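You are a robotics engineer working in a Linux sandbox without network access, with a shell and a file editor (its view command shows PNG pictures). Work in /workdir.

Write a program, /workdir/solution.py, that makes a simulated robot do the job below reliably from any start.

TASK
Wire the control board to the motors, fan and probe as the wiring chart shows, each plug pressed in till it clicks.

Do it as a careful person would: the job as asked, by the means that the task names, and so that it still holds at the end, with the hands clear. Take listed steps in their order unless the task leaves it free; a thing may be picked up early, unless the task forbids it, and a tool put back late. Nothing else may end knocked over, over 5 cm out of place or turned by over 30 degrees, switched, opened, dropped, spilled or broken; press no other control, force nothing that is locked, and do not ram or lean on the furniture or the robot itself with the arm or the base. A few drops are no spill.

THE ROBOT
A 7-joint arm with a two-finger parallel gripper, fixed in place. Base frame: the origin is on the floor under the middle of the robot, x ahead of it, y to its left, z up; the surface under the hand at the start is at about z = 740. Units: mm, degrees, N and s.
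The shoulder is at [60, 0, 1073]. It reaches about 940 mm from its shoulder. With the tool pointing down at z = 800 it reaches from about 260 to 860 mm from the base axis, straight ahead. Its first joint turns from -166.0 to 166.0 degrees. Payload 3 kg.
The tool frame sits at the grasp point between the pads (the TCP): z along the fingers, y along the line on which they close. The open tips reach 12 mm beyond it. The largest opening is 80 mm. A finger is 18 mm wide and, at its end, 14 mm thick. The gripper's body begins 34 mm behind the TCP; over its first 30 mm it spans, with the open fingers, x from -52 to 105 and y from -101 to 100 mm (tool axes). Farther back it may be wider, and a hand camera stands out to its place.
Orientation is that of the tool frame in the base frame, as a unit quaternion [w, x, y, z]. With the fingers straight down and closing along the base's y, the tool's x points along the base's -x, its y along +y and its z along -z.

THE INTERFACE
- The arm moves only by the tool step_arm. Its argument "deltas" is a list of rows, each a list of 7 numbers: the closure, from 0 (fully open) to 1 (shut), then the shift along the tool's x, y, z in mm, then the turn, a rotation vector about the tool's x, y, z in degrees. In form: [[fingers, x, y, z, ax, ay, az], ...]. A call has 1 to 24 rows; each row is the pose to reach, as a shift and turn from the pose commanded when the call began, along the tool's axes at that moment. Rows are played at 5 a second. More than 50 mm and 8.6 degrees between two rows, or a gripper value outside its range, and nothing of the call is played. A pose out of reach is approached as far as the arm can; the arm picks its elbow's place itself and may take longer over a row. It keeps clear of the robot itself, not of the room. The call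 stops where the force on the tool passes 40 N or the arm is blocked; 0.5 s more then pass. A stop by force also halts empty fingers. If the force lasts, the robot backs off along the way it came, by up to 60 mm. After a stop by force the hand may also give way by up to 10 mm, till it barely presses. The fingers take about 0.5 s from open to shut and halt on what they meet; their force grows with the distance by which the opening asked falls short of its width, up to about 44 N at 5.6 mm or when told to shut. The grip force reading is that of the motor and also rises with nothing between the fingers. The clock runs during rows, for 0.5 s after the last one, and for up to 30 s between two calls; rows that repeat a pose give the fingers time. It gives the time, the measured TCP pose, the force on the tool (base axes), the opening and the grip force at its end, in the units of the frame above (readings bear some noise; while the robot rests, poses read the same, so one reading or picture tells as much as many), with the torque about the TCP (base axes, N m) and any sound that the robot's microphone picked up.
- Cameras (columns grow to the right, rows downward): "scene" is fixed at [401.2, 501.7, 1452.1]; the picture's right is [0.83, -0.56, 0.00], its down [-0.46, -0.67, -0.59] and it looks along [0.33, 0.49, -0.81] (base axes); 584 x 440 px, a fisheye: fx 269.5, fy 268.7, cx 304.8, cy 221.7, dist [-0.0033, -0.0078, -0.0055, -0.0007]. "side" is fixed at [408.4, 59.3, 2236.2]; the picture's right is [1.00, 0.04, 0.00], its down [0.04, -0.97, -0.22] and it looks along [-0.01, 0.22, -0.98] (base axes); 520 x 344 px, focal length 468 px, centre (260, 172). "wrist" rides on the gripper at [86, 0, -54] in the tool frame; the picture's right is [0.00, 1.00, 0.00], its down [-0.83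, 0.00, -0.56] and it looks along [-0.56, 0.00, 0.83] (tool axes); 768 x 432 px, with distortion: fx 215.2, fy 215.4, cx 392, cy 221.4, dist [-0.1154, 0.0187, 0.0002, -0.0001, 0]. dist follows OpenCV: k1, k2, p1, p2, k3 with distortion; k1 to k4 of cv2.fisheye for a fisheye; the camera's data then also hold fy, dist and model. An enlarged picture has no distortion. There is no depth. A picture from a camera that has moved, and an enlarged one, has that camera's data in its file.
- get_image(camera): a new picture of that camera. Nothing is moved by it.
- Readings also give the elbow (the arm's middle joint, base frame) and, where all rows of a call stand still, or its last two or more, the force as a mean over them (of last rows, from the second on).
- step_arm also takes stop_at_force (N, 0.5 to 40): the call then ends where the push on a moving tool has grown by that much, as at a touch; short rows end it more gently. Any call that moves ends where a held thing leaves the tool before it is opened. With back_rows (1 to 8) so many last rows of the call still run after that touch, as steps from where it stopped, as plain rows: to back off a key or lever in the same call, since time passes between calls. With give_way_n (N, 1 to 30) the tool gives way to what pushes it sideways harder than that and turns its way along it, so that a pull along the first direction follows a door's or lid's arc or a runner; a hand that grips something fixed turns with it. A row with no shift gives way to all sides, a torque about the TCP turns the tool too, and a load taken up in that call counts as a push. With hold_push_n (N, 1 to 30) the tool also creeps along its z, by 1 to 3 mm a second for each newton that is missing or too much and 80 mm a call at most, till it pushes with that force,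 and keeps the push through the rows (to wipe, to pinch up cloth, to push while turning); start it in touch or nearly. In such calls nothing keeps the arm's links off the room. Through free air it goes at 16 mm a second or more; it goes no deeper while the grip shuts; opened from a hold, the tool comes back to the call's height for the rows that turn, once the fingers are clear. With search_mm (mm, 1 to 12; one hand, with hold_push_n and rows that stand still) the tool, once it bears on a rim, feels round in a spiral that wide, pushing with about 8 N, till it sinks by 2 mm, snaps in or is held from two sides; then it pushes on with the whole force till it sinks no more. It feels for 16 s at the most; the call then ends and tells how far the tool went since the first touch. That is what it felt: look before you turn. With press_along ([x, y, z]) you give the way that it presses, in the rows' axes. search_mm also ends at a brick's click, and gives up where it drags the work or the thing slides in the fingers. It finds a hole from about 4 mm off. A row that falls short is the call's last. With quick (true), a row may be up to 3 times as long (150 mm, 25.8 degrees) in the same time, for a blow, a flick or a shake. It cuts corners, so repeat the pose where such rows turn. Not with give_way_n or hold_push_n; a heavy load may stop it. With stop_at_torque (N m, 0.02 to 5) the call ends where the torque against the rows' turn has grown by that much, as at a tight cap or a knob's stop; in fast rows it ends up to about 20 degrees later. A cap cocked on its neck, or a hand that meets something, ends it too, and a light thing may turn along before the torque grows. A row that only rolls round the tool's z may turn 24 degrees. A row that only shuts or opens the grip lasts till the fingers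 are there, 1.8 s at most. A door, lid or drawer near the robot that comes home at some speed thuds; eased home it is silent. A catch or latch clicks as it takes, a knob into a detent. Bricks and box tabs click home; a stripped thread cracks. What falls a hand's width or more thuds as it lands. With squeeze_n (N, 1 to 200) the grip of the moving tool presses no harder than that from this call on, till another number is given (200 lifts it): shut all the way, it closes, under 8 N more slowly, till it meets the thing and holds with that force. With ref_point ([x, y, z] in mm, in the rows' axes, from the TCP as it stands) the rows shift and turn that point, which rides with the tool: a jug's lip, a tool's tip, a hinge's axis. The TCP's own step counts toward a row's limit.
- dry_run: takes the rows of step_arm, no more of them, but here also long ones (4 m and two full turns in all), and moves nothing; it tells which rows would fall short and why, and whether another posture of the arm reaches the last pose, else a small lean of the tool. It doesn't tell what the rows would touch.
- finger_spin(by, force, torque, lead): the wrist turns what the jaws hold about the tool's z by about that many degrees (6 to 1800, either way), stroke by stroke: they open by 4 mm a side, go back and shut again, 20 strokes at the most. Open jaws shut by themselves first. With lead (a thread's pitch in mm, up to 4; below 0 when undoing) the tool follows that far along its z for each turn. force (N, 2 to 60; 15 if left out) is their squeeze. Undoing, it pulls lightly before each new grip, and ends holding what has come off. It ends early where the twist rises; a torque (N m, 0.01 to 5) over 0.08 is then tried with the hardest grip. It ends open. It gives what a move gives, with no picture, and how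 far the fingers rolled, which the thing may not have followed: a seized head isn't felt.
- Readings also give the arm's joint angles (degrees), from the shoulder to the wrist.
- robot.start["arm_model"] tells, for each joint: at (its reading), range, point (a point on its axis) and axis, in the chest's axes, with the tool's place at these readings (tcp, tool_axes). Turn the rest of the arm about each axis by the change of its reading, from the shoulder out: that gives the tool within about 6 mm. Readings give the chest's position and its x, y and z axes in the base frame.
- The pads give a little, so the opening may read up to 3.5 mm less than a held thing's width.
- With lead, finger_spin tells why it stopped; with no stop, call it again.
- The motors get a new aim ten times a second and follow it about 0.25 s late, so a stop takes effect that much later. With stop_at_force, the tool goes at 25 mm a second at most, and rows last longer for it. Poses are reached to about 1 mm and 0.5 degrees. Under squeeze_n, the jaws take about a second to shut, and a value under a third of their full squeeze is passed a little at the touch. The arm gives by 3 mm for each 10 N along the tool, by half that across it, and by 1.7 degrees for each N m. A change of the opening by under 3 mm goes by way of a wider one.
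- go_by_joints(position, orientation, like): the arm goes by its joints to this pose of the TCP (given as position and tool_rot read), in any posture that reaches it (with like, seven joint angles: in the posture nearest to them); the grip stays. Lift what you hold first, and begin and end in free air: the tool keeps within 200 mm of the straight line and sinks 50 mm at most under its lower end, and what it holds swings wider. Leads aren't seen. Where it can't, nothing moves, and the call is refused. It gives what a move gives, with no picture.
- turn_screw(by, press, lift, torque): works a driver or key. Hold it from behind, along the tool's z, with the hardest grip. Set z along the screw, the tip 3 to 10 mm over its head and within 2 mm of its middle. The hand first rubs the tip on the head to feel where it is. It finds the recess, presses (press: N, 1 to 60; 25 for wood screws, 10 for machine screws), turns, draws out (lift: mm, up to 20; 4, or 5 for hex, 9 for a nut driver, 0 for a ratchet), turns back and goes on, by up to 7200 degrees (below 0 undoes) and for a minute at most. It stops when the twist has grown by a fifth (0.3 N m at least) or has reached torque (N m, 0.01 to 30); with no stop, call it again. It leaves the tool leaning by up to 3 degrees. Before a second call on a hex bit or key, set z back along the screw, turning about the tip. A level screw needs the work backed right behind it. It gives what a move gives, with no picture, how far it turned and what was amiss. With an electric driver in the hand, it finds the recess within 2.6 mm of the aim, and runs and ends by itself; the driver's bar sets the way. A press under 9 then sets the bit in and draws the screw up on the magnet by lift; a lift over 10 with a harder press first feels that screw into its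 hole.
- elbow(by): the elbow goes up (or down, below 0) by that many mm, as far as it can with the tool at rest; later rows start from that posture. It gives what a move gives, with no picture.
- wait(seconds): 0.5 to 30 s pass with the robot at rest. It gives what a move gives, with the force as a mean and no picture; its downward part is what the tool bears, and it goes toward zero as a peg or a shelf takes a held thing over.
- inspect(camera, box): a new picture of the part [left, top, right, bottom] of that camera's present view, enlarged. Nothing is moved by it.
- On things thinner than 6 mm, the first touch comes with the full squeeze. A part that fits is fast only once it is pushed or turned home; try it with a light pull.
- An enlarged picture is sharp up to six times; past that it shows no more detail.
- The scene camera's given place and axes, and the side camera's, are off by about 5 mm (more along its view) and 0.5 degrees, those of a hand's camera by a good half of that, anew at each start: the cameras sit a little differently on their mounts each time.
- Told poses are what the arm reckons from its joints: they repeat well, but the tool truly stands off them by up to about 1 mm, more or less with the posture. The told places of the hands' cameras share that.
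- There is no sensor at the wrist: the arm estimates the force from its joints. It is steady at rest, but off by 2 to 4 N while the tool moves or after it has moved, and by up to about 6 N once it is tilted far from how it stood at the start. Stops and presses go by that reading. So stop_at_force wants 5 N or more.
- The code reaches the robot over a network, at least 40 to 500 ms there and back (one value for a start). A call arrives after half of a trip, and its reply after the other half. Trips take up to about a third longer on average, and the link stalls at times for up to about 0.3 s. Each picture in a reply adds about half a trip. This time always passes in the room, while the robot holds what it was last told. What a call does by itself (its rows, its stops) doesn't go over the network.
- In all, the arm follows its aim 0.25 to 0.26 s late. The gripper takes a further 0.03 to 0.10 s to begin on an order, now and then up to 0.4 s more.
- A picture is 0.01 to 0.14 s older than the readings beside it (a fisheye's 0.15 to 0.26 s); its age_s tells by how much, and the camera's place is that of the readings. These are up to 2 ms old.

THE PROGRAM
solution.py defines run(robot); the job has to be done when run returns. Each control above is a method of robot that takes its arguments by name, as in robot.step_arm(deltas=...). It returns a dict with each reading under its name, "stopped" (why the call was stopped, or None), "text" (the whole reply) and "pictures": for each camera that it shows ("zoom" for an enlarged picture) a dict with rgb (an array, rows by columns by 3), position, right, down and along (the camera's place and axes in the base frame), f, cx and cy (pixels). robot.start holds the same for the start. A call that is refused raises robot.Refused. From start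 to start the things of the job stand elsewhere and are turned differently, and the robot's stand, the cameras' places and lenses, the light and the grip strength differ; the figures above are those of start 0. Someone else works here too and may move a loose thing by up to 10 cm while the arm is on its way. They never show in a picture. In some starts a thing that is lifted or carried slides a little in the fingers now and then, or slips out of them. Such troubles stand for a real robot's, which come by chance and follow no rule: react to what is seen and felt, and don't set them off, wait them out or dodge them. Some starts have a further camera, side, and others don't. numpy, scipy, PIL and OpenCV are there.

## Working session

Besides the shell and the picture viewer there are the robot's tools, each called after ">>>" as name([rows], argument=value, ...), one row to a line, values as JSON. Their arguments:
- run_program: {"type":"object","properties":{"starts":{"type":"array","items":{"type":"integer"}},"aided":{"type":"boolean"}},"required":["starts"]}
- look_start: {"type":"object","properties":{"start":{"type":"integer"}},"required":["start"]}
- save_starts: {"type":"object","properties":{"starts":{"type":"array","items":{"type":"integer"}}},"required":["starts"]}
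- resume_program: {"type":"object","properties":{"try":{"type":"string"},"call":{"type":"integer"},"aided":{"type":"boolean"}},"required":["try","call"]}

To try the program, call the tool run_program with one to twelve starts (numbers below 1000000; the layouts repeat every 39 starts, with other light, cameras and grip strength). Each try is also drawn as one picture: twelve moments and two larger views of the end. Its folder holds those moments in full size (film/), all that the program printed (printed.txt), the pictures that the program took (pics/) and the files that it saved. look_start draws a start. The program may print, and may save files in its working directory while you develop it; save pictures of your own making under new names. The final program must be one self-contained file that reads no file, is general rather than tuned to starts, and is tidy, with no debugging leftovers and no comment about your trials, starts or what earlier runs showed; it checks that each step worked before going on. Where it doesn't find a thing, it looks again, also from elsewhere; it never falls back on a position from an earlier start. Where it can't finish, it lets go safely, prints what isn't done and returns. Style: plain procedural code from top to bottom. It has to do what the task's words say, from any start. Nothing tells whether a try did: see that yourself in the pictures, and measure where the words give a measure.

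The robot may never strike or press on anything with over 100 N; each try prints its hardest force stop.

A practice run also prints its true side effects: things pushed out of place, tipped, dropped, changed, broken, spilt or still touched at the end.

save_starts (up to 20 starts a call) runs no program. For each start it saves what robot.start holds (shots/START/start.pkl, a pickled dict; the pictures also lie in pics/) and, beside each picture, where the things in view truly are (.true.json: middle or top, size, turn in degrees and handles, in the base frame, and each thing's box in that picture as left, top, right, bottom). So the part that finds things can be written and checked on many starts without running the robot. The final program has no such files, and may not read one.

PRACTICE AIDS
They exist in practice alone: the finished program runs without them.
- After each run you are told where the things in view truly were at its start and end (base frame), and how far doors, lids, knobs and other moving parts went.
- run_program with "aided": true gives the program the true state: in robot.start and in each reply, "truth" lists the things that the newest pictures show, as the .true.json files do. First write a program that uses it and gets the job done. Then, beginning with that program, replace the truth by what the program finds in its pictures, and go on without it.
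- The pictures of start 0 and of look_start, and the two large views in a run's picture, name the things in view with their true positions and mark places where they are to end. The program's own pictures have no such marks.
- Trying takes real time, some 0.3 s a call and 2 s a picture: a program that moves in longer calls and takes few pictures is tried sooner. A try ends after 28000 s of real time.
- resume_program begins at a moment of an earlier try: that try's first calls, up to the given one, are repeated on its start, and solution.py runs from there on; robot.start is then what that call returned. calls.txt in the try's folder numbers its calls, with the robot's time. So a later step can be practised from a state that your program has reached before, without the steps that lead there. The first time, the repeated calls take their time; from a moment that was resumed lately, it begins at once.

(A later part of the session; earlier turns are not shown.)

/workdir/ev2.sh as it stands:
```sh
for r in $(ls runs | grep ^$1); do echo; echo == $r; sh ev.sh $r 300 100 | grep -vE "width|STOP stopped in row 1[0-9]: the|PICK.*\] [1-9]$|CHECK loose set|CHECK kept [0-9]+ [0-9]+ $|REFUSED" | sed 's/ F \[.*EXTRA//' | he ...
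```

```bash
cd /workdir && cat src/a_base.py; cat src/dbg.py
```

```text
"""Wire the control board to the motors, the fan and the probe as the wiring chart shows.

The hand camera finds the sockets of the board and of the rail that carries the devices, and reads the chart and the
labels. Each lead is then plugged in at the rail, laid out, picked up by its other plug and plugged in at the board.
A plug counts once it is heard to click, and all sockets are looked at before the job ends.
"""
import cv2
import numpy as np
from scipy import ndimage
from scipy.optimize import least_squares, linear_sum_assignment
from scipy.sparse.csgraph import dijkstra
from scipy.spatial import cKDTree
from scipy.spatial.transform import Rotation

UP = np.array([0.0, 0.0, 1.0])
TABLE_Z = 740.0

# The parts, in mm. A frame is (origin, axes); for the board and the rail, x runs to the right and y away
# from the robot, and the origin lies amid the row of socket mouths.
BOARD_MOUTH_Z, RAIL_MOUTH_Z = 28.0, 36.0
BOARD_SOCKETS = {"X": (-45, 0), "Y": (-15, 0), "Z": (15, 0), "FEED": (45, 0), "FAN": (-58, -40), "PROBE": (58, -40)}
PLUG_WIDTH = {"X": 15, "Y": 15, "Z": 15, "FEED": 15, "FAN": 11, "PROBE": 13}
NAMES = list(BOARD_SOCKETS)
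ENDS = [(name, part) for name in NAMES for part in ("rail", "board")]
PLUG_THICKNESS = 10
LEAD_HUES = np.array([3, 20, 46, 134, 220, 272])
ROUNDING = 0.8
PAD_GIVE = 0.9
RAIL_SOCKETS = ((-180, 11), (-108, 15), (-36, 15), (36, 15), (108, 15), (180, 13))
LEANS = {"rail": (25, 15, 35, 45), "board": (45, 48, 51), "table": (15, 0, 30)}
HAND_BOXES = (((-20, -101, -50), (20, 101, -34)), ((-32, -103, -105), (32, 103, -45)), ((-52, -15, -90), (-20, 15, -46)),
              ((70, -15, -85), (106, 15, -49)), ((30, -15, -105), (106, 15, -65)), ((-55, -55, -260), (55, 55, -105)))
CHART_VIEWS = ((0, 25, 420), (70, 34, 400), (-70, 34, 400), (0, 18, 470))
PRESSES = ((18, 4), (20, 0), (24, 7))
ATTEMPTS_PER_LEAD = 14

state = {}


class Trouble(Exception):
    """A step did not work out."""


# ---------------------------------------------------------------- geometry

def unit(v):
    v = np.asarray(v, float)
    return v / np.maximum(np.linalg.norm(v, axis=-1, keepdims=True), 1e-9)


def length(v):
    return np.linalg.norm(v, axis=-1)


def turned(rotvec):
    return Rotation.from_rotvec(rotvec, degrees=True).as_matrix()


def turn_of(axes):
    return Rotation.from_matrix(axes).as_rotvec(degrees=True)


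def bearing(v):
    return float(np.degrees(np.arctan2(v[1], v[0])))


def toward(angle):
    return np.array([np.cos(np.radians(angle)), np.sin(np.radians(angle)), 0.0])


def wrapped(angle):
    return (angle + 180) % 360 - 180


def out_of(frame, points):
    return frame[0] + np.asarray(points, float) @ frame[1].T


def into(frame, points):
    return (np.asarray(points, float) - frame[0]) @ frame[1]


def chained(outer, inner):
    return out_of(outer, inner[0]), outer[1] @ inner[1]


def inverse(frame):
    return -frame[0] @ frame[1], frame[1].T


def shifted(frame, by):
    return frame[0] + by, frame[1]


def at_level(frame, z):
    return np.r_[frame[0][:2], z], frame[1]


def between(a, b, share):
    return a[0] + (b[0] - a[0]) * share, a[1] @ turned(turn_of(a[1].T @ b[1]) * share)


def apart(a, b, shifts, turn):
    """Whether two frames differ by more than the shifts along the first one's axes, or by more than the turn."""
    return length(into(a, b[0]) / shifts) > 1 or length(turn_of(a[1].T @ b[1])) > turn


def tool_axes(heading, pitch):
    """The hand camera looks toward the heading; a positive pitch swings the fingers that way too."""
    return turned(UP * heading) @ turned([0, 180 - pitch, 0])


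def grid(*ranges):
    return np.stack(np.meshgrid(*ranges, indexing="ij"), -1).astype(float)


# ---------------------------------------------------------------- cameras

def camera_of(picture, mount_error=None):
    """The camera's frame; the hand camera's is reckoned from the tool, with its calibration."""
    axes = np.array([picture["right"], picture["down"], picture["along"]]).T
    if "tool" not in picture:
        return np.array(picture["position"], float), axes
    error = state["mount_error"] if mount_error is None else mount_error
    return chained((picture["tool"][0], axes), (state["mount"][0] @ state["mount"][1] + error[:3], turned(error[3:6])))


def project(picture, points, camera=None):
    """Pixels of points in the base frame; what lies behind the lens falls far outside the picture."""
    seen = into(camera or camera_of(picture), points)
    flat = seen[..., :2] / np.maximum(seen[..., 2:], 1e-3)
    r = length(flat)[..., None] + 1e-9
    k = picture.get("dist")
    if picture.get("model") == "fisheye":
        t = np.arctan(r)
        flat = flat * t * (1 + k[0] * t ** 2 + k[1] * t ** 4 + k[2] * t ** 6 + k[3] * t ** 8) / r
    elif k is not None:
        r = np.minimum(r, 5)
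        flat = flat * (1 + k[0] * r ** 2 + k[1] * r ** 4 + k[4] * r ** 6)
    pixels = flat * [picture["f"], picture.get("fy", picture["f"])] + [picture["cx"], picture["cy"]]
    return np.where(seen[..., 2:] > 1, np.clip(pixels, -9999, 9999), -9999)


def ray_through(picture, pixel):
    """The direction in which a pixel of an enlarged picture lies."""
    return unit(camera_of(picture)[1] @ np.r_[(pixel - [picture["cx"], picture["cy"]]) / picture["f"], 1])


def in_view(picture, pixels, rim=1):
    rows, columns = picture["rgb"].shape[:2]
    return ((pixels >= rim) & (pixels <= np.array([columns, rows]) - 1 - rim)).all(-1)


def sample(image, pixels):
    return ndimage.map_coordinates(np.asarray(image, np.float32), [pixels[..., 1], pixels[..., 0]], order=1)


def unwarp(picture, points):
    pixels = project(picture, points).astype(np.float32)
    return cv2.remap(picture["rgb"], pixels[..., 0], pixels[..., 1], cv2.INTER_LINEAR)


def blurred(image, sigma):
    return cv2.GaussianBlur(np.asarray(image, np.float32), (0, 0), sigma)


def photo(robot, points=None):
    """A picture from the hand: the whole view, or enlarged around the points."""
    if points is None:
        return dict(listen(robot.get_image(camera="wrist"))["pictures"]["wrist"], tool=tool_pose())
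    lens = state["lens"]
    size = np.array(lens["rgb"].shape[1::-1])
    pixels = np.clip(project(lens, np.reshape(points, (-1, 3)), chained(tool_pose(), state["mount"])), 0, size)
    half = size / 2 * np.clip((np.ptp(pixels, axis=0) / size).max(), 1 / 6, 1)
    middle = np.clip((pixels.min(0) + pixels.max(0)) / 2, half, size - half)
    box = [int(v) for v in np.r_[middle - half, middle + half]]
    return dict(listen(robot.inspect(camera="wrist", box=box))["pictures"]["zoom"], tool=tool_pose())


def around(point, reach):
    return point + np.vstack([np.eye(3), -np.eye(3)]) * reach


def view_pose(target, heading, pitch, distance):
    """The tool pose that has the target well in view, beside the fingers."""
    axes = tool_axes(heading, pitch)
    return target - axes @ (state["mount"][0] + unit([-0.45, 0, 0.89]) * distance), axes


# ---------------------------------------------------------------- the arm

def arm_poses(angles):
    """For rows of joint angles: the tool's places and axes, and the joints' places and axes."""
    model = state["arm"]
    axes = np.tile(np.eye(3), (len(angles), 1, 1))
    offset = np.tile(state["chest"], (len(angles), 1))
    places, ways = [], []
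    for turn, point, way in zip(np.radians(angles - model["at"]).T, np.array(model["point"]), unit(model["axis"])):
        places.append(axes @ point + offset)
        ways.append(axes @ way)
        cross, turn = np.cross(np.eye(3), way), turn[:, None, None]
        axes = axes @ (np.eye(3) + np.sin(turn) * cross + (1 - np.cos(turn)) * (cross @ cross))
        offset = places[-1] - axes @ point
    return axes @ model["tcp"] + offset, axes @ np.transpose(model["tool_axes"]), np.stack(places, 1), np.stack(ways, 1)


def jacobians(tcp, places, ways):
    return np.concatenate([np.cross(ways, tcp[:, None] - places) / 300, ways], 2).transpose(0, 2, 1)


def locking(angles, tcp, places, ways):
    """A cost for postures that leave the tool a way in which it can hardly move; the force reading fails there."""
    jacobian = jacobians(tcp, places, ways)
    freedom = np.trace(np.linalg.inv(jacobian @ jacobian.transpose(0, 2, 1) + 1e-6 * np.eye(6)), axis1=1, axis2=2) ** -0.5
    return (0.055 / freedom) ** 2 + (angles[:, 3] > 70) * (0.11 / freedom) ** 4


def joint_room(angles):
    limits = np.array(state["arm"]["range"])
    return np.minimum(angles - limits[:, 0], limits[:, 1] - angles).min(-1)


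def solve_arm(pose, angles, slack):
    """Joint angles that reach the pose, sought from each row: within the limits, the elbow up and off the mast."""
    for _ in range(20):
        tcp, axes, places, ways = arm_poses(angles)
        miss = np.c_[(pose[0] - tcp) / 300, np.radians(turn_of(pose[1] @ axes.transpose(0, 2, 1)))]
        if np.abs(miss).max() < 3e-4:
            break
        jacobian = jacobians(tcp, places, ways)
        square = jacobian @ jacobian.transpose(0, 2, 1) + 1e-3 * np.eye(6)
        step = np.degrees(jacobian.transpose(0, 2, 1) @ np.linalg.solve(square, miss[..., None]))[..., 0]
        angles = angles + step * np.minimum(1, 25 / np.abs(step).max(1, keepdims=True).clip(1e-9))
    middle = np.mean(state["arm"]["range"], 1)
    angles = wrapped(angles - middle) + middle
    x, y, z = places[:, 3].T + 3 * slack
    upright = (z > TABLE_Z + 280) & (x > np.where(y > 0, -70, -150)) & (np.abs(angles[:, 2]) < 95 + slack)
    unfolded = (angles[:, 3] > 30) & (angles[:, 3] < 165 + slack)
    return angles[(np.abs(miss).max(1) < 2e-3) & (joint_room(angles) > 3 - slack) & upright & unfolded]


def postures(pose):
    """An even spread of the postures that reach the pose, and how awkward each is."""
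    azimuth, chance = bearing(pose[0] - state["chest"]), np.random.default_rng(0)
    angles = solve_arm(pose, chance.uniform([azimuth - 90, -10, -70, 50, -160, -20, -200],
                                            [azimuth + 90, 80, 70, 150, 160, 100, 110], (100, 7)), 20)
    if len(angles):
        angles = solve_arm(pose, chance.choice(angles, 300) + chance.normal(0, 20, (300, 7)), 0)
    if not len(angles):
        return angles, np.zeros(0)
    tcp, _, places, ways = arm_poses(angles)
    behind = np.maximum(0, np.where(places[:, 3, 1] > 0, 100, 20) - places[:, 3, 0])
    cost = (12 / joint_room(angles)) ** 2 + locking(angles, tcp, places, ways) + (angles[:, 2] / 80) ** 2 + (behind / 90) ** 2
    kept = []
    for k in np.argsort(cost):
        if length(angles[kept] - angles[k]).min(initial=99) > 13:
            kept.append(k)
    return angles[kept], cost[kept]


def strain(pose):
    """How awkward the best posture for the pose is; 99 where there is none."""
    return postures(pose)[1].min(initial=99)


def move_costs(a, b, first, second, usual):
    """For each pair of postures at two poses: a cost for the joints' travel, and for straying near the table."""
    change = second - first[:, None]
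    usual += 0.15 * length(b[0] - a[0]) + 0.4 * length(turn_of(a[1].T @ b[1]))
    cost = 0.5 + (length(change) / usual) ** 2
    for share in (0.2, 0.5, 0.8):
        place, axes = between(a, b, share)
        angles = (first[:, None] + change * share).reshape(-1, 7)
        tcp, tool, places, ways = arm_poses(angles)
        cost += locking(angles, tcp, places, ways).reshape(cost.shape) / 3
        stray = length((tcp - place) * [1, 1, 2]) + 60 * length(tool[:, 2] - axes[2])
        cost += (stray.reshape(cost.shape) / (20 + 0.5 * max(0, place[2] - TABLE_Z - 80))) ** 4
    return cost


def plan_moves(poses, later=()):
    """The smoothest run of postures from here through the poses and the later ones; clear of the table, the arm
    may change its posture on the spot. Returns the (pose, posture) steps, without the later ones."""
    stops = [tool_pose(), tool_pose(), *poses, *later]
    layers = [(joint_angles()[None], 0)] + [postures(pose) for pose in stops[1:]]
    layer_of = np.concatenate([np.full(len(layer[0]), k) for k, layer in enumerate(layers)])
    links = [(0, 2)] + [(k - 1, k) for k in range(1, len(stops))]
    links += [(k, k) for k in range(1, len(stops)) if stops[k][0][2] > TABLE_Z + 65]
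    graph = np.zeros((len(layer_of), len(layer_of)))
    for a, b in links:
        costs = move_costs(stops[a], stops[b], layers[a][0], layers[b][0], 150 if a < b == 2 else 60)
        graph[np.ix_(layer_of == a, layer_of == b)] = costs + layers[b][1]
    total, previous = dijkstra(graph, indices=0, return_predecessors=True)
    total[layer_of < len(stops) - 1] = np.inf
    angles, node, steps = np.vstack([layer[0] for layer in layers]), total.argmin(), []
    while node > 0:
        if layer_of[node] < len(poses) + 2:
            steps.insert(0, (stops[layer_of[node]], angles[node]))
        node = previous[node]
    DBG("plan", total.min(), len(poses), len(steps))
    return steps


def listen(reply):
    state["heard"] += str(reply.get("heard", ""))
    DBGLISTEN(reply)
    return reply


def note(reply):
    state["reply"] = listen(reply)
    DBGREPLY(reply)
    if state["held"] and abs(held_width() - state["held"]["width"]) > 1.5:
        state["held"] = None
        raise Trouble("the lead slipped from the fingers")
    return reply


def tool_pose():
    reply = state["reply"]
    return np.array(reply["position"], float), Rotation.from_quat(np.roll(reply["tool_rot"], -1)).as_matrix()


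def joint_angles():
    return np.array(state["reply"]["joint angles"], float)


def swing_to(robot, pose, posture, splits=3):
    """One move by the joints. Where the arm finds no way, it is made in halves, and a short one in a straight line."""
    orientation = np.roll(Rotation.from_matrix(pose[1]).as_quat(), 1)
    try:
        note(robot.go_by_joints(position=pose[0].tolist(), orientation=orientation.tolist(), like=posture.tolist()))
    except robot.Refused:
        DBG("REFUSED", np.round(posture))
        if splits and np.abs(posture - joint_angles()).max() > 35:
            halfway = (posture + joint_angles()) / 2
            tcp, axes, _, _ = arm_poses(halfway[None])
            swing_to(robot, (tcp[0], axes[0]), halfway, splits - 1)
            swing_to(robot, pose, posture, splits - 1)
        else:
            glide(robot, [pose])
    if apart(pose, tool_pose(), 15, 15):
        raise Trouble("the arm was stopped on its way")


def follow(robot, poses, later=()):
    """Go through the poses by the joints, in postures that suit the later ones too."""
    steps = plan_moves(poses, later)
    if not steps:
        raise Trouble("a place is out of reach")
    for pose, posture in steps:
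        swing_to(robot, pose, posture)


def glide(robot, poses, step=35.0, **options):
    """Move in straight lines through the poses. False where the arm was stopped on the way."""
    here, path = tool_pose(), []
    for a, b in zip([here] + poses, poses):
        count = int(max(length(b[0] - a[0]) / step, length(turn_of(a[1].T @ b[1])) / 7)) + 1
        path += [between(a, b, (k + 1) / count) for k in range(count)]
    for first in range(0, len(path), 24):
        part = path[first:first + 24]
        rows = [[state["closure"], *into(here, place).tolist(), *turn_of(here[1].T @ axes).tolist()] for place, axes in part]
        if note(robot.step_arm(deltas=rows, **options))["stopped"]:
            return False
        here = part[-1]
    return True


def glide_freely(robot, poses, step):
    if not glide(robot, poses, step):
        raise Trouble("the hand was stopped on its way")


def set_fingers(robot, opening, squeeze=200):
    state["closure"] = 1 - opening / 80
    note(robot.step_arm(deltas=[[state["closure"], 0, 0, 0, 0, 0, 0]] * 2, squeeze_n=squeeze))


def held_width():
    return state["reply"]["gripper_width"] + PAD_GIVE


def go_look(robot, target, heading, pitch, distance):
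    """Bring the camera to bear on the target, from a flatter angle where the arm is too short."""
    outward = bearing(target - state["chest"])
    for way, lean in ((heading, 0), (heading, 12), (outward, 12), (outward, 25), (outward, 40)):
        pose = view_pose(target, way, pitch + lean, distance)
        if strain(pose) < 10:
            return follow(robot, [pose])
    raise Trouble("no view of the place")


import pickle
CALLS=[0]; LIMIT=[800]; PICS=[]
def DBG(*a):
    with np.printoptions(precision=1,suppress=True,linewidth=200), open('dbg.txt','a') as f:
        print(f"[{CALLS[0]} {state['reply'].get('clock')}]",*[round(float(x),2) if isinstance(x,(float,np.floating)) else x for x in a],file=f)
def DBGREPLY(r):
    x={k:v for k,v in r.items() if k not in ('stopped','text','clock','position','tool_rot','wrist_force','mean force','moment','gripper_width','gripper_force','joint angles','elbow',"joints allow a turn about the tool's z of",'chest position','chest axes','pictures','truth')}
    DBG('   .',into(state['board'],r['position'])+[0,0,28] if 'board' in state else '','F',np.array(r['wrist_force']),'w',r['gripper_width'],np.round(r['joint angles']).astype(int),*(['STOP',r['stopped']] if r['stopped'] else []),*(['EXTRA',x] if x else []))
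def DBGLISTEN(r):
    if 'zoom' in (r.get('pictures') or {}) and (CALLS[0]<4 or 'heard' in r or 'heard' in r['text']): DBG('PHOTO SOUND',list(r),r['text'][:400])
def DBGPIC(robot,tag):
    for cam in ('scene','wrist'):
        cv2.imwrite(f's{CALLS[0]:03d}_{tag}.jpg',listen(robot.get_image(camera=cam))['pictures'][cam]['rgb'][...,::-1])
def DBGMAP(im,pictures):
    cv2.imwrite(f'm{CALLS[0]:03d}.jpg',np.ascontiguousarray(im.swapaxes(0,1)[::-1,:,::-1]))
    pickle.dump([dict(p,rgb=cv2.imencode('.png',p['rgb'])[1]) for p in pictures],open(f'o{CALLS[0]:03d}.pkl','wb'))
def DBGKEEP(tag,p,*more):
    pickle.dump((tag,dict(p,rgb=cv2.imencode('.png',p['rgb'])[1]),more),open(f'k{CALLS[0]:03d}_{tag}.pkl','wb'))
def DBGSTATE():
    DBG('STATE'); pickle.dump({k:v for k,v in state.items()},open(f'state{CALLS[0]:03d}.pkl','wb'))
class Limit(BaseException): pass
class DBGRobot:
    def __init__(s,r): s.r=r; s.start=r.start; s.Refused=r.Refused
    def __getattr__(s,n):
        def f(**k):
            CALLS[0]+=1; s.n=s.__dict__.get('n',0)+1
            if s.n>LIMIT[0]: raise Limit
            return getattr(s.r,n)(**k)
        return f
```

```bash
cd /workdir && grep -n "def begin" -A22 src/*.py; cat src/c_leads.py; sh ev2.sh 053 70 | cut -c1-3500
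```

```text
src/b_survey.py:180:def begin(robot):
src/b_survey.py-181-    start = robot.start
src/b_survey.py-182-    state.clear()
src/b_survey.py-183-    state.update(reply=start, arm=start["arm_model"], chest=np.array(start["chest position"], float),
src/b_survey.py-184-                 mount_error=np.zeros(6), midline=0.0, closure=0.0, heard="", held=None, finished=False,
src/b_survey.py-185-                 hold=(np.zeros(3), np.eye(3)), plugged=set(), standing=set(), suspicion={},
src/b_survey.py-186-                 misses={name: [] for name in NAMES}, sideways=dict.fromkeys(NAMES, 0), attempts=dict.fromkeys(NAMES, 0))
src/b_survey.py-187-    state["lens"] = start["pictures"].get("wrist") or robot.get_image(camera="wrist")["pictures"]["wrist"]
src/b_survey.py-188-    state["mount"] = chained(inverse(tool_pose()), camera_of(state["lens"]))
src/b_survey.py-189-
src/b_survey.py-190-
# ---------------------------------------------------------------- seeing the leads
# A plug's frame sits amid its body: x toward the nose, y across its width, z out of its broad face.

def disc(size):
    return cv2.getStructuringElement(cv2.MORPH_ELLIPSE, (size, size))


def depth_in(mask):
    return cv2.distanceTransform(mask.astype(np.uint8), cv2.DIST_L2, cv2.DIST_MASK_PRECISE)


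def white_of(rgb):
    """The colour cast of a picture that is mostly grey."""
    grey = np.median(rgb[::4, ::4], (0, 1))
    return grey / grey.mean()


def tints(rgb, blur=5):
    """For each pixel, the number of the lead whose colour it has, or -1. Outlines lie where the colour has halved."""
    hue, saturation, value = cv2.cvtColor(blurred(rgb / state["white"], 0.8), cv2.COLOR_RGB2HSV).transpose(2, 0, 1)
    overexposed_orange = (cv2.dilate(rgb[..., 0].copy(), disc(5)) > 250) & (hue > 25) & (hue < 57 - 27 * saturation)
    hue = np.where(overexposed_orange, 25, hue)
    off, colourful = np.abs(wrapped(hue[..., None] - state["hues"])), saturation * value
    glossy = (colourful > 22) & (np.abs(hue - 40) > 30)
    mask = ((saturation > 0.23) | glossy) & (colourful > 6) & (off.min(-1) < 22)
    mask &= (depth_in(mask) > blur // 2) & (colourful > 20) | (colourful > 0.5 * cv2.dilate(colourful, disc(blur)))
    return np.where(mask, off.argmin(-1), -1)


def at_height(lens, points, z):
    """Where the rays from the lens through the points reach that height."""
    return lens + (points - lens) * ((z - lens[2]) / (points[..., 2] - lens[2]))[..., None]


def overview(robot, variant):
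    """A map of the leads around the board: coloured points 1 mm apart, their lead and how far within it they lie."""
    board = state["board"]
    level = state["table"] + 5 - board[0][2]
    x, pitch = ((0, -24), (140, 4), (-140, 4))[variant]
    go_look(robot, out_of(board, [x, 20, level]), ahead(), pitch, 420)
    pictures = [photo(robot, out_of(board, grid([-20 * side, 540 * side], [-190, 190], [level]))) for side in (-1, 1)]
    cells = out_of(board, grid(np.arange(-575, 576), np.arange(-186, 230), [level])[:, :, 0])
    second = in_view(pictures[1], project(pictures[1], cells), 3)
    colours = np.where(second[..., None], unwarp(pictures[1], cells), unwarp(pictures[0], cells))
    state["white"] = white_of(colours[200:-200, 50:280])
    lens, tint = camera_of(pictures[0])[0], tints(colours)
    x, y, _ = into(board, at_height(lens, cells, state["table"] + 18)).transpose(2, 0, 1)
    on_board = (np.abs(x) < 82) & (y > -84) & (y < 26)
    tint[on_board & (tint == np.median(tint[on_board]))] = -1
    depth = sum(depth_in(tint == number) for number in range(len(NAMES)))
    tint[cv2.dilate((depth > 12).astype(np.uint8), disc(29)) > 0] = -1
    thick = cv2.dilate((depth > 4).astype(np.uint8), disc(11)) > 0
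    tops = cells + UP * np.where(thick, 5, -1)[..., None]
    DBGMAP(colours, pictures)
    maps = {"points": cells, "tops": tops, "tint": tint, "depth": depth, "thick": thick}
    return {"lens": lens, **{key: values[tint >= 0] for key, values in maps.items()}}


def rough_plugs(table, name):
    """Frames of the thick ends of a lead in the map, off the board and the rail."""
    mine = table["tint"] == NAMES.index(name)
    points, depth = table["points"][mine], table["depth"][mine]
    x, y, _ = into(state["board"], points).T
    left = np.where((np.abs(x) < 92) & (y > -94) & (y < 36) | (np.abs(x) < 245) & (y > 108), 0, depth)
    plugs = []
    while len(plugs) < 4 and left.max(initial=0) > 4:
        middle = points[(length(points - points[left.argmax()]) < 16) & (depth > 3.2)].mean(0)
        distance = length(points - middle)
        ways = unit(middle - points[(distance > 17) & (distance < 38)])
        if len(ways) > 15:
            likeness = ways @ ways[(ways @ ways.T > 0.985).sum(1).argmax()]
            if (likeness > 0.9).sum() > 2 * (likeness < -0.9).sum():
                plugs.append((middle, turned(UP * bearing(ways[likeness > 0.9].mean(0)))))
        left[distance < 25] = 0
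    return plugs


def lead_points(tables, name):
    """Points along a lead in space, from maps seen from different places, and which of them lie on a plug."""
    top, *others = tables
    heights = np.arange(2, 130, 1.5)
    mine = (top["tint"] == NAMES.index(name)) & (top["depth"] > 1.3)
    spots = at_height(top["lens"], top["points"][mine][:, None], state["table"] + heights)
    miss = np.tile(heights * 0.003, (len(spots), 1))
    for table in others:
        seen = cKDTree(table["points"][(table["tint"] == NAMES.index(name)) & (table["depth"] > 1.3)])
        miss += np.minimum(seen.query(at_height(table["lens"], spots, state["table"] + 5))[0], 4)
    miss = ndimage.gaussian_filter1d(miss, 1.5, axis=1)
    found = miss.min(1) < 3
    return spots[np.arange(len(spots)), miss.argmin(1)][found], top["thick"][mine][found]


def plug_sight(picture, name, near):
    """The plug nearest to a point in a picture: a map of the distance from its outline (mm) and the ray to it."""
    camera = camera_of(picture)
    scale = length(near - camera[0]) / picture["f"]
    mask = (tints(picture["rgb"], 7) == NAMES.index(name)).astype(np.uint8)
    cores = depth_in(cv2.morphologyEx(mask, cv2.MORPH_CLOSE, disc(5))) * scale > 3.4
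    count, labels, _, middles = cv2.connectedComponentsWithStats(cores.astype(np.uint8))
    if count < 2:
        raise Trouble("no plug shows where it was expected")
    nearest = 1 + length(middles[1:] - project(picture, near)).argmin()
    colourful = np.ptp(blurred(picture["rgb"] / state["white"], 0.8), axis=2)
    mask &= colourful > 0.22 * np.median(colourful[labels == nearest])
    mask = cv2.medianBlur(cv2.morphologyEx(mask, cv2.MORPH_CLOSE, disc(5)), 5) > 0
    outline = blurred(np.where(mask, 0.5 - depth_in(mask), depth_in(~mask) - 0.5), 1.5) * scale
    return {"picture": picture, "camera": camera, "ray": ray_through(picture, middles[nearest]), "outline": outline}


def plug_edges(width):
    """Points on the body's edges and around the nose's root, the two faces that meet at each, and their rounding."""
    x, y, z = np.eye(3)
    body, root = np.array([10, width / 2, 5]) - ROUNDING, np.array([10, width / 2 - 1.5, 3.5])
    edges = []
    for a, share in grid([-1, 1], np.linspace(-0.85, 0.85, 6)).reshape(-1, 2):
        edges += [((along * share + first * a + second * b) * body, (first * a, second * b), ROUNDING)
                  for along, first, second in ((x, y, z), (y, z, x), (z, x, y)) for b in (-1, 1)]
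        edges += [((x + along * share + side * a) * root, (side * a, -x), 0.15) for along, side in ((y, z), (z, y))]
    return [np.array(column) for column in zip(*edges)]


def hidden_by(low, high, points, rays):
    """Which rays, from the points toward the lens, pass through the box."""
    ends = (np.array([low, high])[:, None, None] - points) / (rays + 1e-9)
    return ends.max(0).min(-1) > np.maximum(ends.min(0).max(-1), 0)


def fit_plug(sights, width, frames, stiffness=1e-3):
    """Fit each frame to the plug's outlines, held back by a stiffness per shift and turn: the best (misfit, frame)."""
    points, faces, rounding = plug_edges(width)
    places, axes = np.array([frame[0] for frame in frames]), np.array([frame[1] for frame in frames])
    moved = np.zeros((len(frames), 6))

    def gaps(points):
        world = places[:, None] + points @ axes.transpose(0, 2, 1)
        pixels = [project(sight["picture"], world, sight["camera"]) for sight in sights]
        return np.hstack([np.where(in_view(sight["picture"], seen), sample(sight["outline"], seen) + rounding, 1.0)
                          for sight, seen in zip(sights, pixels)])

    def on_outline(sight):
        rays = np.einsum("nij,ni->nj", axes, sight["camera"][0] - places)[:, None] - points
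        first, second = np.einsum("pfj,npj->fnp", faces, rays) > 0
        hidden = hidden_by([10, 1.5 - width / 2, -3.5], [17, width / 2 - 1.5, 3.5], points, rays)
        hidden |= hidden_by([-16, -3, -3], [-10, 3, 3], points, rays)
        return np.where(rounding == ROUNDING, (first != second) & ~hidden, first & ~second)

    for tolerance in np.geomspace(3, 0.3, 16):
        gap, used = gaps(points), np.hstack([on_outline(sight) for sight in sights])
        varied = [points + way * 0.1 for way in np.eye(3)] + [points @ turned(way * 0.1).T for way in np.eye(3)]
        slope = np.stack([(gaps(other) - gap) / 0.1 for other in varied], 1)
        weighted = slope * (used / (1 + (gap / tolerance) ** 2) ** 2)[:, None]
        system = weighted @ slope.transpose(0, 2, 1) + np.diag(stiffness + np.repeat([0.02, 0.002], 3))
        step = -np.linalg.solve(system, weighted @ gap[..., None] + (moved * stiffness)[..., None])[..., 0]
        step /= np.maximum(1, np.abs(step / np.repeat([3, 12], 3)).max(1, keepdims=True))
        moved += step
        places, axes = places + np.einsum("nij,nj->ni", axes, step[:, :3]), axes @ turned(step[:, 3:])
    misfit = (np.minimum(np.abs(gaps(points)), 1) * used).sum(1) / used.sum(1)
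    ends = grid([13.5, -13], [-1.5, 0, 1.5], [0]).reshape(-1, 3) @ axes.transpose(0, 2, 1) + places[:, None]
    paleness = sum(sample(sight["picture"]["rgb"].min(2), project(sight["picture"], ends)) for sight in sights)
    misfit += paleness[:, :3].sum(1) < paleness[:, 3:].sum(1)
    best = misfit.argmin()
    return float(misfit[best]), (places[best], axes[best])


def plug_pose(sights, width):
    """The plug's frame from one or more sights: (misfit, frame). It lies flat unless the outlines say otherwise."""
    lens, ray = sights[-1]["camera"][0], sights[-1]["ray"]
    middle = lens + ray * (state["table"] + 5 - lens[2]) / ray[2]
    if len(sights) > 1:
        across = [np.eye(3) - np.outer(sight["ray"], sight["ray"]) for sight in sights]
        middle = np.linalg.solve(sum(across), sum(a @ sight["camera"][0] for a, sight in zip(across, sights)))
    level = np.array([0, 0, 0 if len(sights) > 1 else 1e4, 1e4, 1e4, 0])
    misfit, frame = fit_plug(sights, width, [(middle, turned(UP * yaw)) for yaw in range(0, 360, 20)], level)
    if len(sights) > 1:
        turns = grid(range(0, 360, 36), [-35, 0, 35], [-45, 0, 45, 90]).reshape(-1, 3)
        guesses = [(middle, axes) for axes in Rotation.from_euler("ZYX", turns, degrees=True).as_matrix()]
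        free = fit_plug(sights, width, [frame] + guesses * (misfit > 0.15), 1e-4)
        DBG("fit", misfit, free[0], free[1][0], np.degrees(np.arcsin(free[1][1][2, :2])))
        if free[0] < 0.8 * misfit - 0.03:
            misfit, frame = free
    return misfit, (frame[0], frame[1] * ([1, 1, 1] if frame[1][2, 2] > 0 else [1, -1, -1]))



== 053_start428
[67 101] SHIFT EMULATED SLIP FEED [45 -53 48];[69 103] TROUBLE the lead slipped from the fingers;[76 112]  [44 -53 220] {'heard': 'thud'};[88 124] PICK FEED board [[117 -121] 163] 0;[97 138] FLATTEN FEED 8 [-15 -11] 15;[100 140] LAYDOWN FEED;[197 283] SHIFT EMULATED SLIP X [-76 -38 53];[199 285] TROUBLE the lead slipped from the fingers;[218 305] PICK X board [[-99 -104] -152] 0;[227 319] FLATTEN X 10 [-11 39] 10;[228 320] LAYDOWN X;[258 366] FLATTEN X 5 [-10 4] 15;[331 476] SHIFT EMULATED SLIP Z [54 -51 54];[333 479] TROUBLE the lead slipped from the fingers;[352 500] PICK Z board [[68  -118] 118] 0;[361 514] FLATTEN Z 6 [-1 -72] 10;[362 515] LAYDOWN Z;[392 556] FLATTEN Z 7 [-25 -9] 15;[466 663] SHIFT EMULATED SLIP Y [-58 -48 54];[468 665] TROUBLE the lead slipped from the fingers;[487 686] PICK Y board [[-66 -103] -107] 0;[496 694] SHIFT Y [-109 -81 14] -151 13;[500 703] TROUBLE something is in the fingers' way;[518 724] PICK Y board [[-66 -103] -108] 0;[527 735] SHIFT Y [-109 -81 14] -150 13;[531 743] TROUBLE something is in the fingers' way;[549 763] PICK Y board [[-66 -103] -107] 0;[558 772] SHIFT Y [-108 -82 14] -147 13;[562 781] TROUBLE something is in the fingers' way;[580 801] PICK Y board [[-66 -103] -108] 0;[589 810] SHIFT Y [-109 -81 14] -151 13;[593 818] TROUBLE something is in the fingers' way;[611 838] PICK Y board [[-66 -103] -108] 0;[620 846] SHIFT Y [-110 -78 15] -162 13;[624 855] TROUBLE something is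 in the fingers' way;[642 874] PICK Y board [[-66 -103] -108] 0;[651 884] SHIFT Y [-109 -82 14] -147 13;[655 893] TROUBLE something is in the fingers' way;[673 913] PICK Y board [[-66 -103] -107] 0;[682 923] SHIFT Y [-109 -81 14] -150 13;[686 931] TROUBLE something is in the fingers' way;[704 952] PICK Y board [[-66 -103] -107] 0;[713 960] SHIFT Y [-109 -81 18] -150 13;[718 970] LAYDOWN Y;[723 980] SHIFT stroke 47;[724 983]  [-259 -66 21] {'heard': 'pop'};[724 983] SHIFT stroked 4 0;[738 1002] CHECK loose {'Y' 'rail'} absent {'Y' 'rail'};[750 1018] FLATTEN Y 8 [-12 10] 15;[784 1068] FLATTEN Y 6 [-11 -2] 15;
== 053_start430
[64 102] SHIFT EMULATED SLIP FEED [97 -46 61];[66 105] TROUBLE the lead slipped from the fingers;[82 125] CHECK kept 1 1 {'Y' 'board'};[85 128] PICK FEED board [[128 -104] 157] 0;[94 139] SHIFT FEED [133 -78 26] 166 13;[99 150] LAYDOWN FEED;[104 160] SHIFT stroke 22;[105 162] SHIFT stroked 4 0;[131 199] FLATTEN FEED 7 [-20 -2] 15;[269 424] SHIFT EMULATED SLIP X [-76 -37 54];[271 427] TROUBLE the lead slipped from the fingers;[290 450] PICK X board [[-103 -87] -151] 0;[299 461] SHIFT X [-126 -35 13] -171 13;[304 472] LAYDOWN X;[309 482] SHIFT stroke 4;[310 483] SHIFT stroked 4 0;[402 628] SHIFT EMULATED SLIP Y [-108 -48 60];[404 631] TROUBLE the lead slipped from the fingers;[420 652] CHECK kept 7 7 {'Y' 'board'};[423 654] PICK Y board [[-108 -144] -163] 0;[439 680] TROUBLE the plug is not squarely between the fingers;[458 703] PICK Y board [[-108 -144] -163] 0;[467 720] FLATTEN Y 8 [-21 -0] 15;[470 722] LAYDOWN Y;[499 770] FLATTEN Y 6 [-16 -2] 15;[572 889] SHIFT EMULATED SLIP FAN [-128 -63 54];[574 892] TROUBLE the lead slipped from the fingers;[602 932] FLATTEN FAN 10 [-29 17] 11;
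== 053_start433
[61 97] FLATTEN FEED 5 [-7 2] 15;[69 107] SHIFT EMULATED SLIP FEED [66 -52 54];[71 110] TROUBLE the lead slipped from the fingers;[90 130] PICK FEED board [[89  -124] 158] 0;[99 145] FLATTEN FEED 11 [-31 -9] 15;[102 147] LAYDOWN FEED;[122 175] PICK FEED board [[179 -80] -169] 0;[131 190] FLATTEN FEED 8 [-26 -3] 15;[134 192] LAYDOWN FEED;[154 219] PICK FEED board [[179 -79] -165] 0;[163 234] FLATTEN FEED 8 [-21 -3] 15;[166 236] LAYDOWN FEED;[186 265] PICK FEED board [[187 -82] -159] 0;[195 280] FLATTEN FEED 8 [-21 -0] 15;[198 282] LAYDOWN FEED;[218 310] PICK FEED board [[182 -74] -167] 0;[227 325] FLATTEN FEED 9 [-22 -4] 15;[230 327] LAYDOWN FEED;[250 354] PICK FEED board [[182 -74] -168] 0;[259 368] FLATTEN FEED 9 [-22 -5] 15;[262 370] LAYDOWN FEED;[282 398] PICK FEED board [[187 -83] -158] 0;[291 413] FLATTEN FEED 7 [-21 3] 15;[294 415] LAYDOWN FEED;[314 442] PICK FEED board [[186 -82] -158] 0;[323 456] FLATTEN FEED 8 [-20 3] 15;[326 458] LAYDOWN FEED;[346 486] PICK FEED board [[181 -75] -168] 0;[355 500] FLATTEN FEED 8 [-26 -5] 15;[358 502] LAYDOWN FEED;[378 531] PICK FEED board [[187 -83] -157] 0;[387 545] FLATTEN FEED 8 [-21 -1] 15;[390 547] LAYDOWN FEED;[410 574] PICK FEED board [[180 -83] -168] 0;[419 589] FLATTEN FEED 8 [-21 2] 15;[422 591] LAYDOWN FEED;[442 618] PICK FEED board [[180 -79] -170] 0;[451 633] FLATTEN FEED 8 [-22 -4] 15;[454 635] LAYDOWN FEED;[517 732] SHIFT EMULATED SLIP Z [97 -51 60];[519 734] TROUBLE the lead slipped from the fingers;[538 755] PICK Z board [[78 -138] 158] 0;[547 770] FLATTEN Z 8 [-19 -1] 15;[550 772] LAYDOWN Z;[649 924] SHIFT EMULATED SLIP X [-73 -36 54];[651 926] TROUBLE the lead slipped from the fingers;[670 947] PICK X board [[-97  -92] -157] 0;[679 958] SHIFT X [-102 -38 37] 157 13;[684 969] LAYDOWN X;[689 978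] SHIFT stroke 41;[690 981] SHIFT stroked 4 0;[707 1003] PICK X board [[-242  22] 126] 0;[716 1017] FLATTEN X 6 [-14 0] 15;[719 1019] LAYDOWN X;[816 1161] SHIFT EMULATED SLIP Y [-15 -51 48];[818 1164] TROUBLE the lead slipped from the fingers;[825 1172]  [-15 -52 219] {'heard': 'thud'};[837 1185] PICK Y board [[-10 -102] -94] 0;[846 1195] SHIFT Y [-49 -91 34] -118 13;[851 1205] LAYDOWN Y;[856 1216] SHIFT stroke 42;[857 1218]  [-238 -93 21] {'heard': 'pop'};[857 1218] SHIFT stroked 4 0;[871 1238] CHECK loose {'Y' 'rail'} absent {'Y' 'rail'};[883 1255] FLATTEN Y 8 [-20 0] 15;
== 053_start436
[61 93] FLATTEN FEED 5 [-9 -0] 15;[68 103] SHIFT EMULATED SLIP FEED [88 -48 61];[70 106] TROUBLE the lead slipped from the fingers;[89 128] PICK FEED board [[122 -111] -175] 0;[98 141] FLATTEN FEED 8 [-15 -11] 15;[101 143] LAYDOWN FEED;[130 186] FLATTEN FEED 8 [-22 -2] 15;[265 391] SHIFT EMULATED SLIP X [-102 -17 59];[267 393] TROUBLE the lead slipped from the fingers;[286 413] PICK X board [[-146 -74] 175] 0;[295 421] SHIFT X [-138 -47 26] 169 13;[300 430] LAYDOWN X;[305 440] SHIFT stroke 16;[306 441] SHIFT stroked 4 0;[323 462] PICK X board [[-243 35] 116] 0;[332 475] FLATTEN X 7 [-12 2] 15;[335 477] LAYDOWN X;[355 507] PICK X board [[-246  24] 118] 0;[363 516] LAYDOWN X;[383 545] PICK X board [[-246 21] 119] 0;[391 554] LAYDOWN X;[411 584] PICK X board [[-243 3] 125] 0;[419 593] LAYDOWN X;[439 623] PICK X board [[-248 23] 118] 0;[447 633] LAYDOWN X;[467 663] PICK X board [[-248 21] 119] 0;[475 673] LAYDOWN X;[495 703] PICK X board [[-247 11] 121] 0;[503 713] LAYDOWN X;[523 743] PICK X board [[-247 21] 118] 0;[531 753] LAYDOWN X;[551 783] PICK X board [[-248 14] 120] 0;[559 793] LAYDOWN X;[579 822] PICK X board [[-248 18] 119] 0;[587 831] LAYDOWN X;[607 862] PICK X board [[-248 24] 116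] 0;[615 872] LAYDOWN X;[746 1073] SHIFT EMULATED SLIP PROBE [83 -65 49];[748 1076] TROUBLE the lead slipped from the fingers;[779 1119] FLATTEN PROBE 10 [-29 -25] 13;[792 1134] SLID [2 0 2];[794 1143] PRESS PROBE board [6 1 1] 8 ;[796 1144] SLID [-2 0 -3];[798 1150] PRESS PROBE board [3 -0 0] 8 ;[800 1151] SLID [-1 -0 -2];[802 1171] PRESS PROBE board [7 5 7] 8 ;[803 1173] TROUBLE the plug did not click;[805 1173] LAYDOWN PROBE;[831 1212] TROUBLE the plug does not lie as the map showed;[840 1222] TROUBLE the plug does not lie as the map showed;[845 1225] PICK PROBE board [[337 -72] -122] 0;[854 1233] SHIFT PROBE [289 -49 31] -124 13;[859 1244] LAYDOWN PROBE;[864 1252] SHIFT stroke 28;[865 1254]  [331 -67 21] {'heard': 'pop'};[865 1254] SHIFT stroked 4 0;[879 1272] CHECK loose {'PROBE' 'rail'} absent {'PROBE' 'rail'};
== 053_start439
[54 85] PICK X board [[-206 -58] 105] 0;[63 102] LAYDOWN PROBE;[104 170] SHIFT EMULATED SLIP X [-96 -45 59];[106 173] TROUBLE the lead slipped from the fingers;[125 196] PICK X board [[-132 -118] 164] 0;[134 211] FLATTEN X 8 [-14 17] 15;[137 213] LAYDOWN X;[166 258] FLATTEN X 6 [-12 3] 15;[238 365] SHIFT EMULATED SLIP Y [-57 -51 54];[240 368] TROUBLE the lead slipped from the fingers;[259 390] PICK Y board [[-60  -118] -120] 0;[268 405] FLATTEN Y 8 [-2 79] 10;[269 406] LAYDOWN Y;[299 454] FLATTEN Y 10 [-28 11] 15;[372 563] SHIFT EMULATED SLIP FEED [44 -54 48];[374 566] TROUBLE the lead slipped from the fingers;[381 574]  [45 -54 219] {'heard': 'thud'};[393 589] PICK FEED board [[89 -124] 157] 0;[402 603] FLATTEN FEED 8 [-2 -52] 9;[403 604] LAYDOWN FEED;[433 649] FLATTEN FEED 7 [-20 -2] 15;[446 665] SLID [1 0 1];[448 683] PRESS FEED board [2 0 6] 5 ;[450 685] SLID [-0 -0 -1];[452 690] PRESS FEED board [-3 0 -0] 5 ;[456 696] PRESS FEED board [3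 -0 -0] 5 ;[457 697] TROUBLE the plug did not click;[459 697] LAYDOWN FEED;[488 747] FLATTEN FEED 7 [-23 -2] 15;[511 781]  [45 -12 220] {'heard': 'pop'};[520 793] CHECK loose {'FEED' 'board'} absent {'FEED' 'board'};[520 793] CHECK kept 4 5 {'FEED' 'rail'};[528 809]  [35 86 45] {'heard': 'pop'};[530 809] SLID [2 -0 -1];[561 860] FLATTEN FEED 9 [10 81] 10;[629 974] SHIFT EMULATED SLIP Z [55 -52 54];[631 977] TROUBLE the lead slipped from the fingers;[638 985]  [55 -52 219] {'heard': 'thud'};[650 998] PICK Z board [[42 -124] 110] 0;[659 1013] FLATTEN Z 11 [-17 -53] 9;[660 1015] LAYDOWN Z;[690 1060] FLATTEN Z 9 [-22 2] 15;[769 1191] SLID [1 0 2];[792 1232] FLATTEN PROBE 6 [-9 0] 13;
== 053_start442
[65 101] SHIFT EMULATED SLIP X [-70 -42 54];[67 103] TROUBLE the lead slipped from the fingers;[86 124] PICK X board [[-87 -123] -169] 0;[95 138] FLATTEN X 11 [-24 15] 15;[98 140] LAYDOWN X;[127 184] FLATTEN X 7 [-12 2] 15;[194 285] SHIFT EMULATED SLIP FEED [111 -46 66];[196 287] TROUBLE the lead slipped from the fingers;[224 324] FLATTEN FEED 6 [-14 -0] 15;[292 422] SHIFT EMULATED SLIP Z [107 -51 60];[294 425] TROUBLE the lead slipped from the fingers;[313 445] PICK Z board [[120 -140] 157] 0;[322 459] FLATTEN Z 11 [-40 0] 15;[325 461] TROUBLE the plug sits badly between the fingers;[343 483] PICK Z board [[121 -142] 158] 0;[352 498] FLATTEN Z 11 [-32 -1] 15;[355 501] TROUBLE the plug sits badly between the fingers;[373 521] PICK Z board [[120 -143] 156] 0;[382 530] SHIFT Z [124 -116 29] 170 13;[387 540] LAYDOWN Z;[392 549] SHIFT stroke 18;[393 551] SHIFT stroked 4 1;[419 588] FLATTEN Z 9 [-32 -1] 15;[556 792] SHIFT EMULATED SLIP FAN [-124 -66 54];[558 794] TROUBLE the lead slipped from the fingers;[577 814] PICK FAN board [[-105 -136] -132] 0;[586 828] FLATTEN FAN 9 [-23 8] 11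;[589 830] TROUBLE the plug sits badly between the fingers;[616 864] FLATTEN FAN 8 [-25 4] 11;
```

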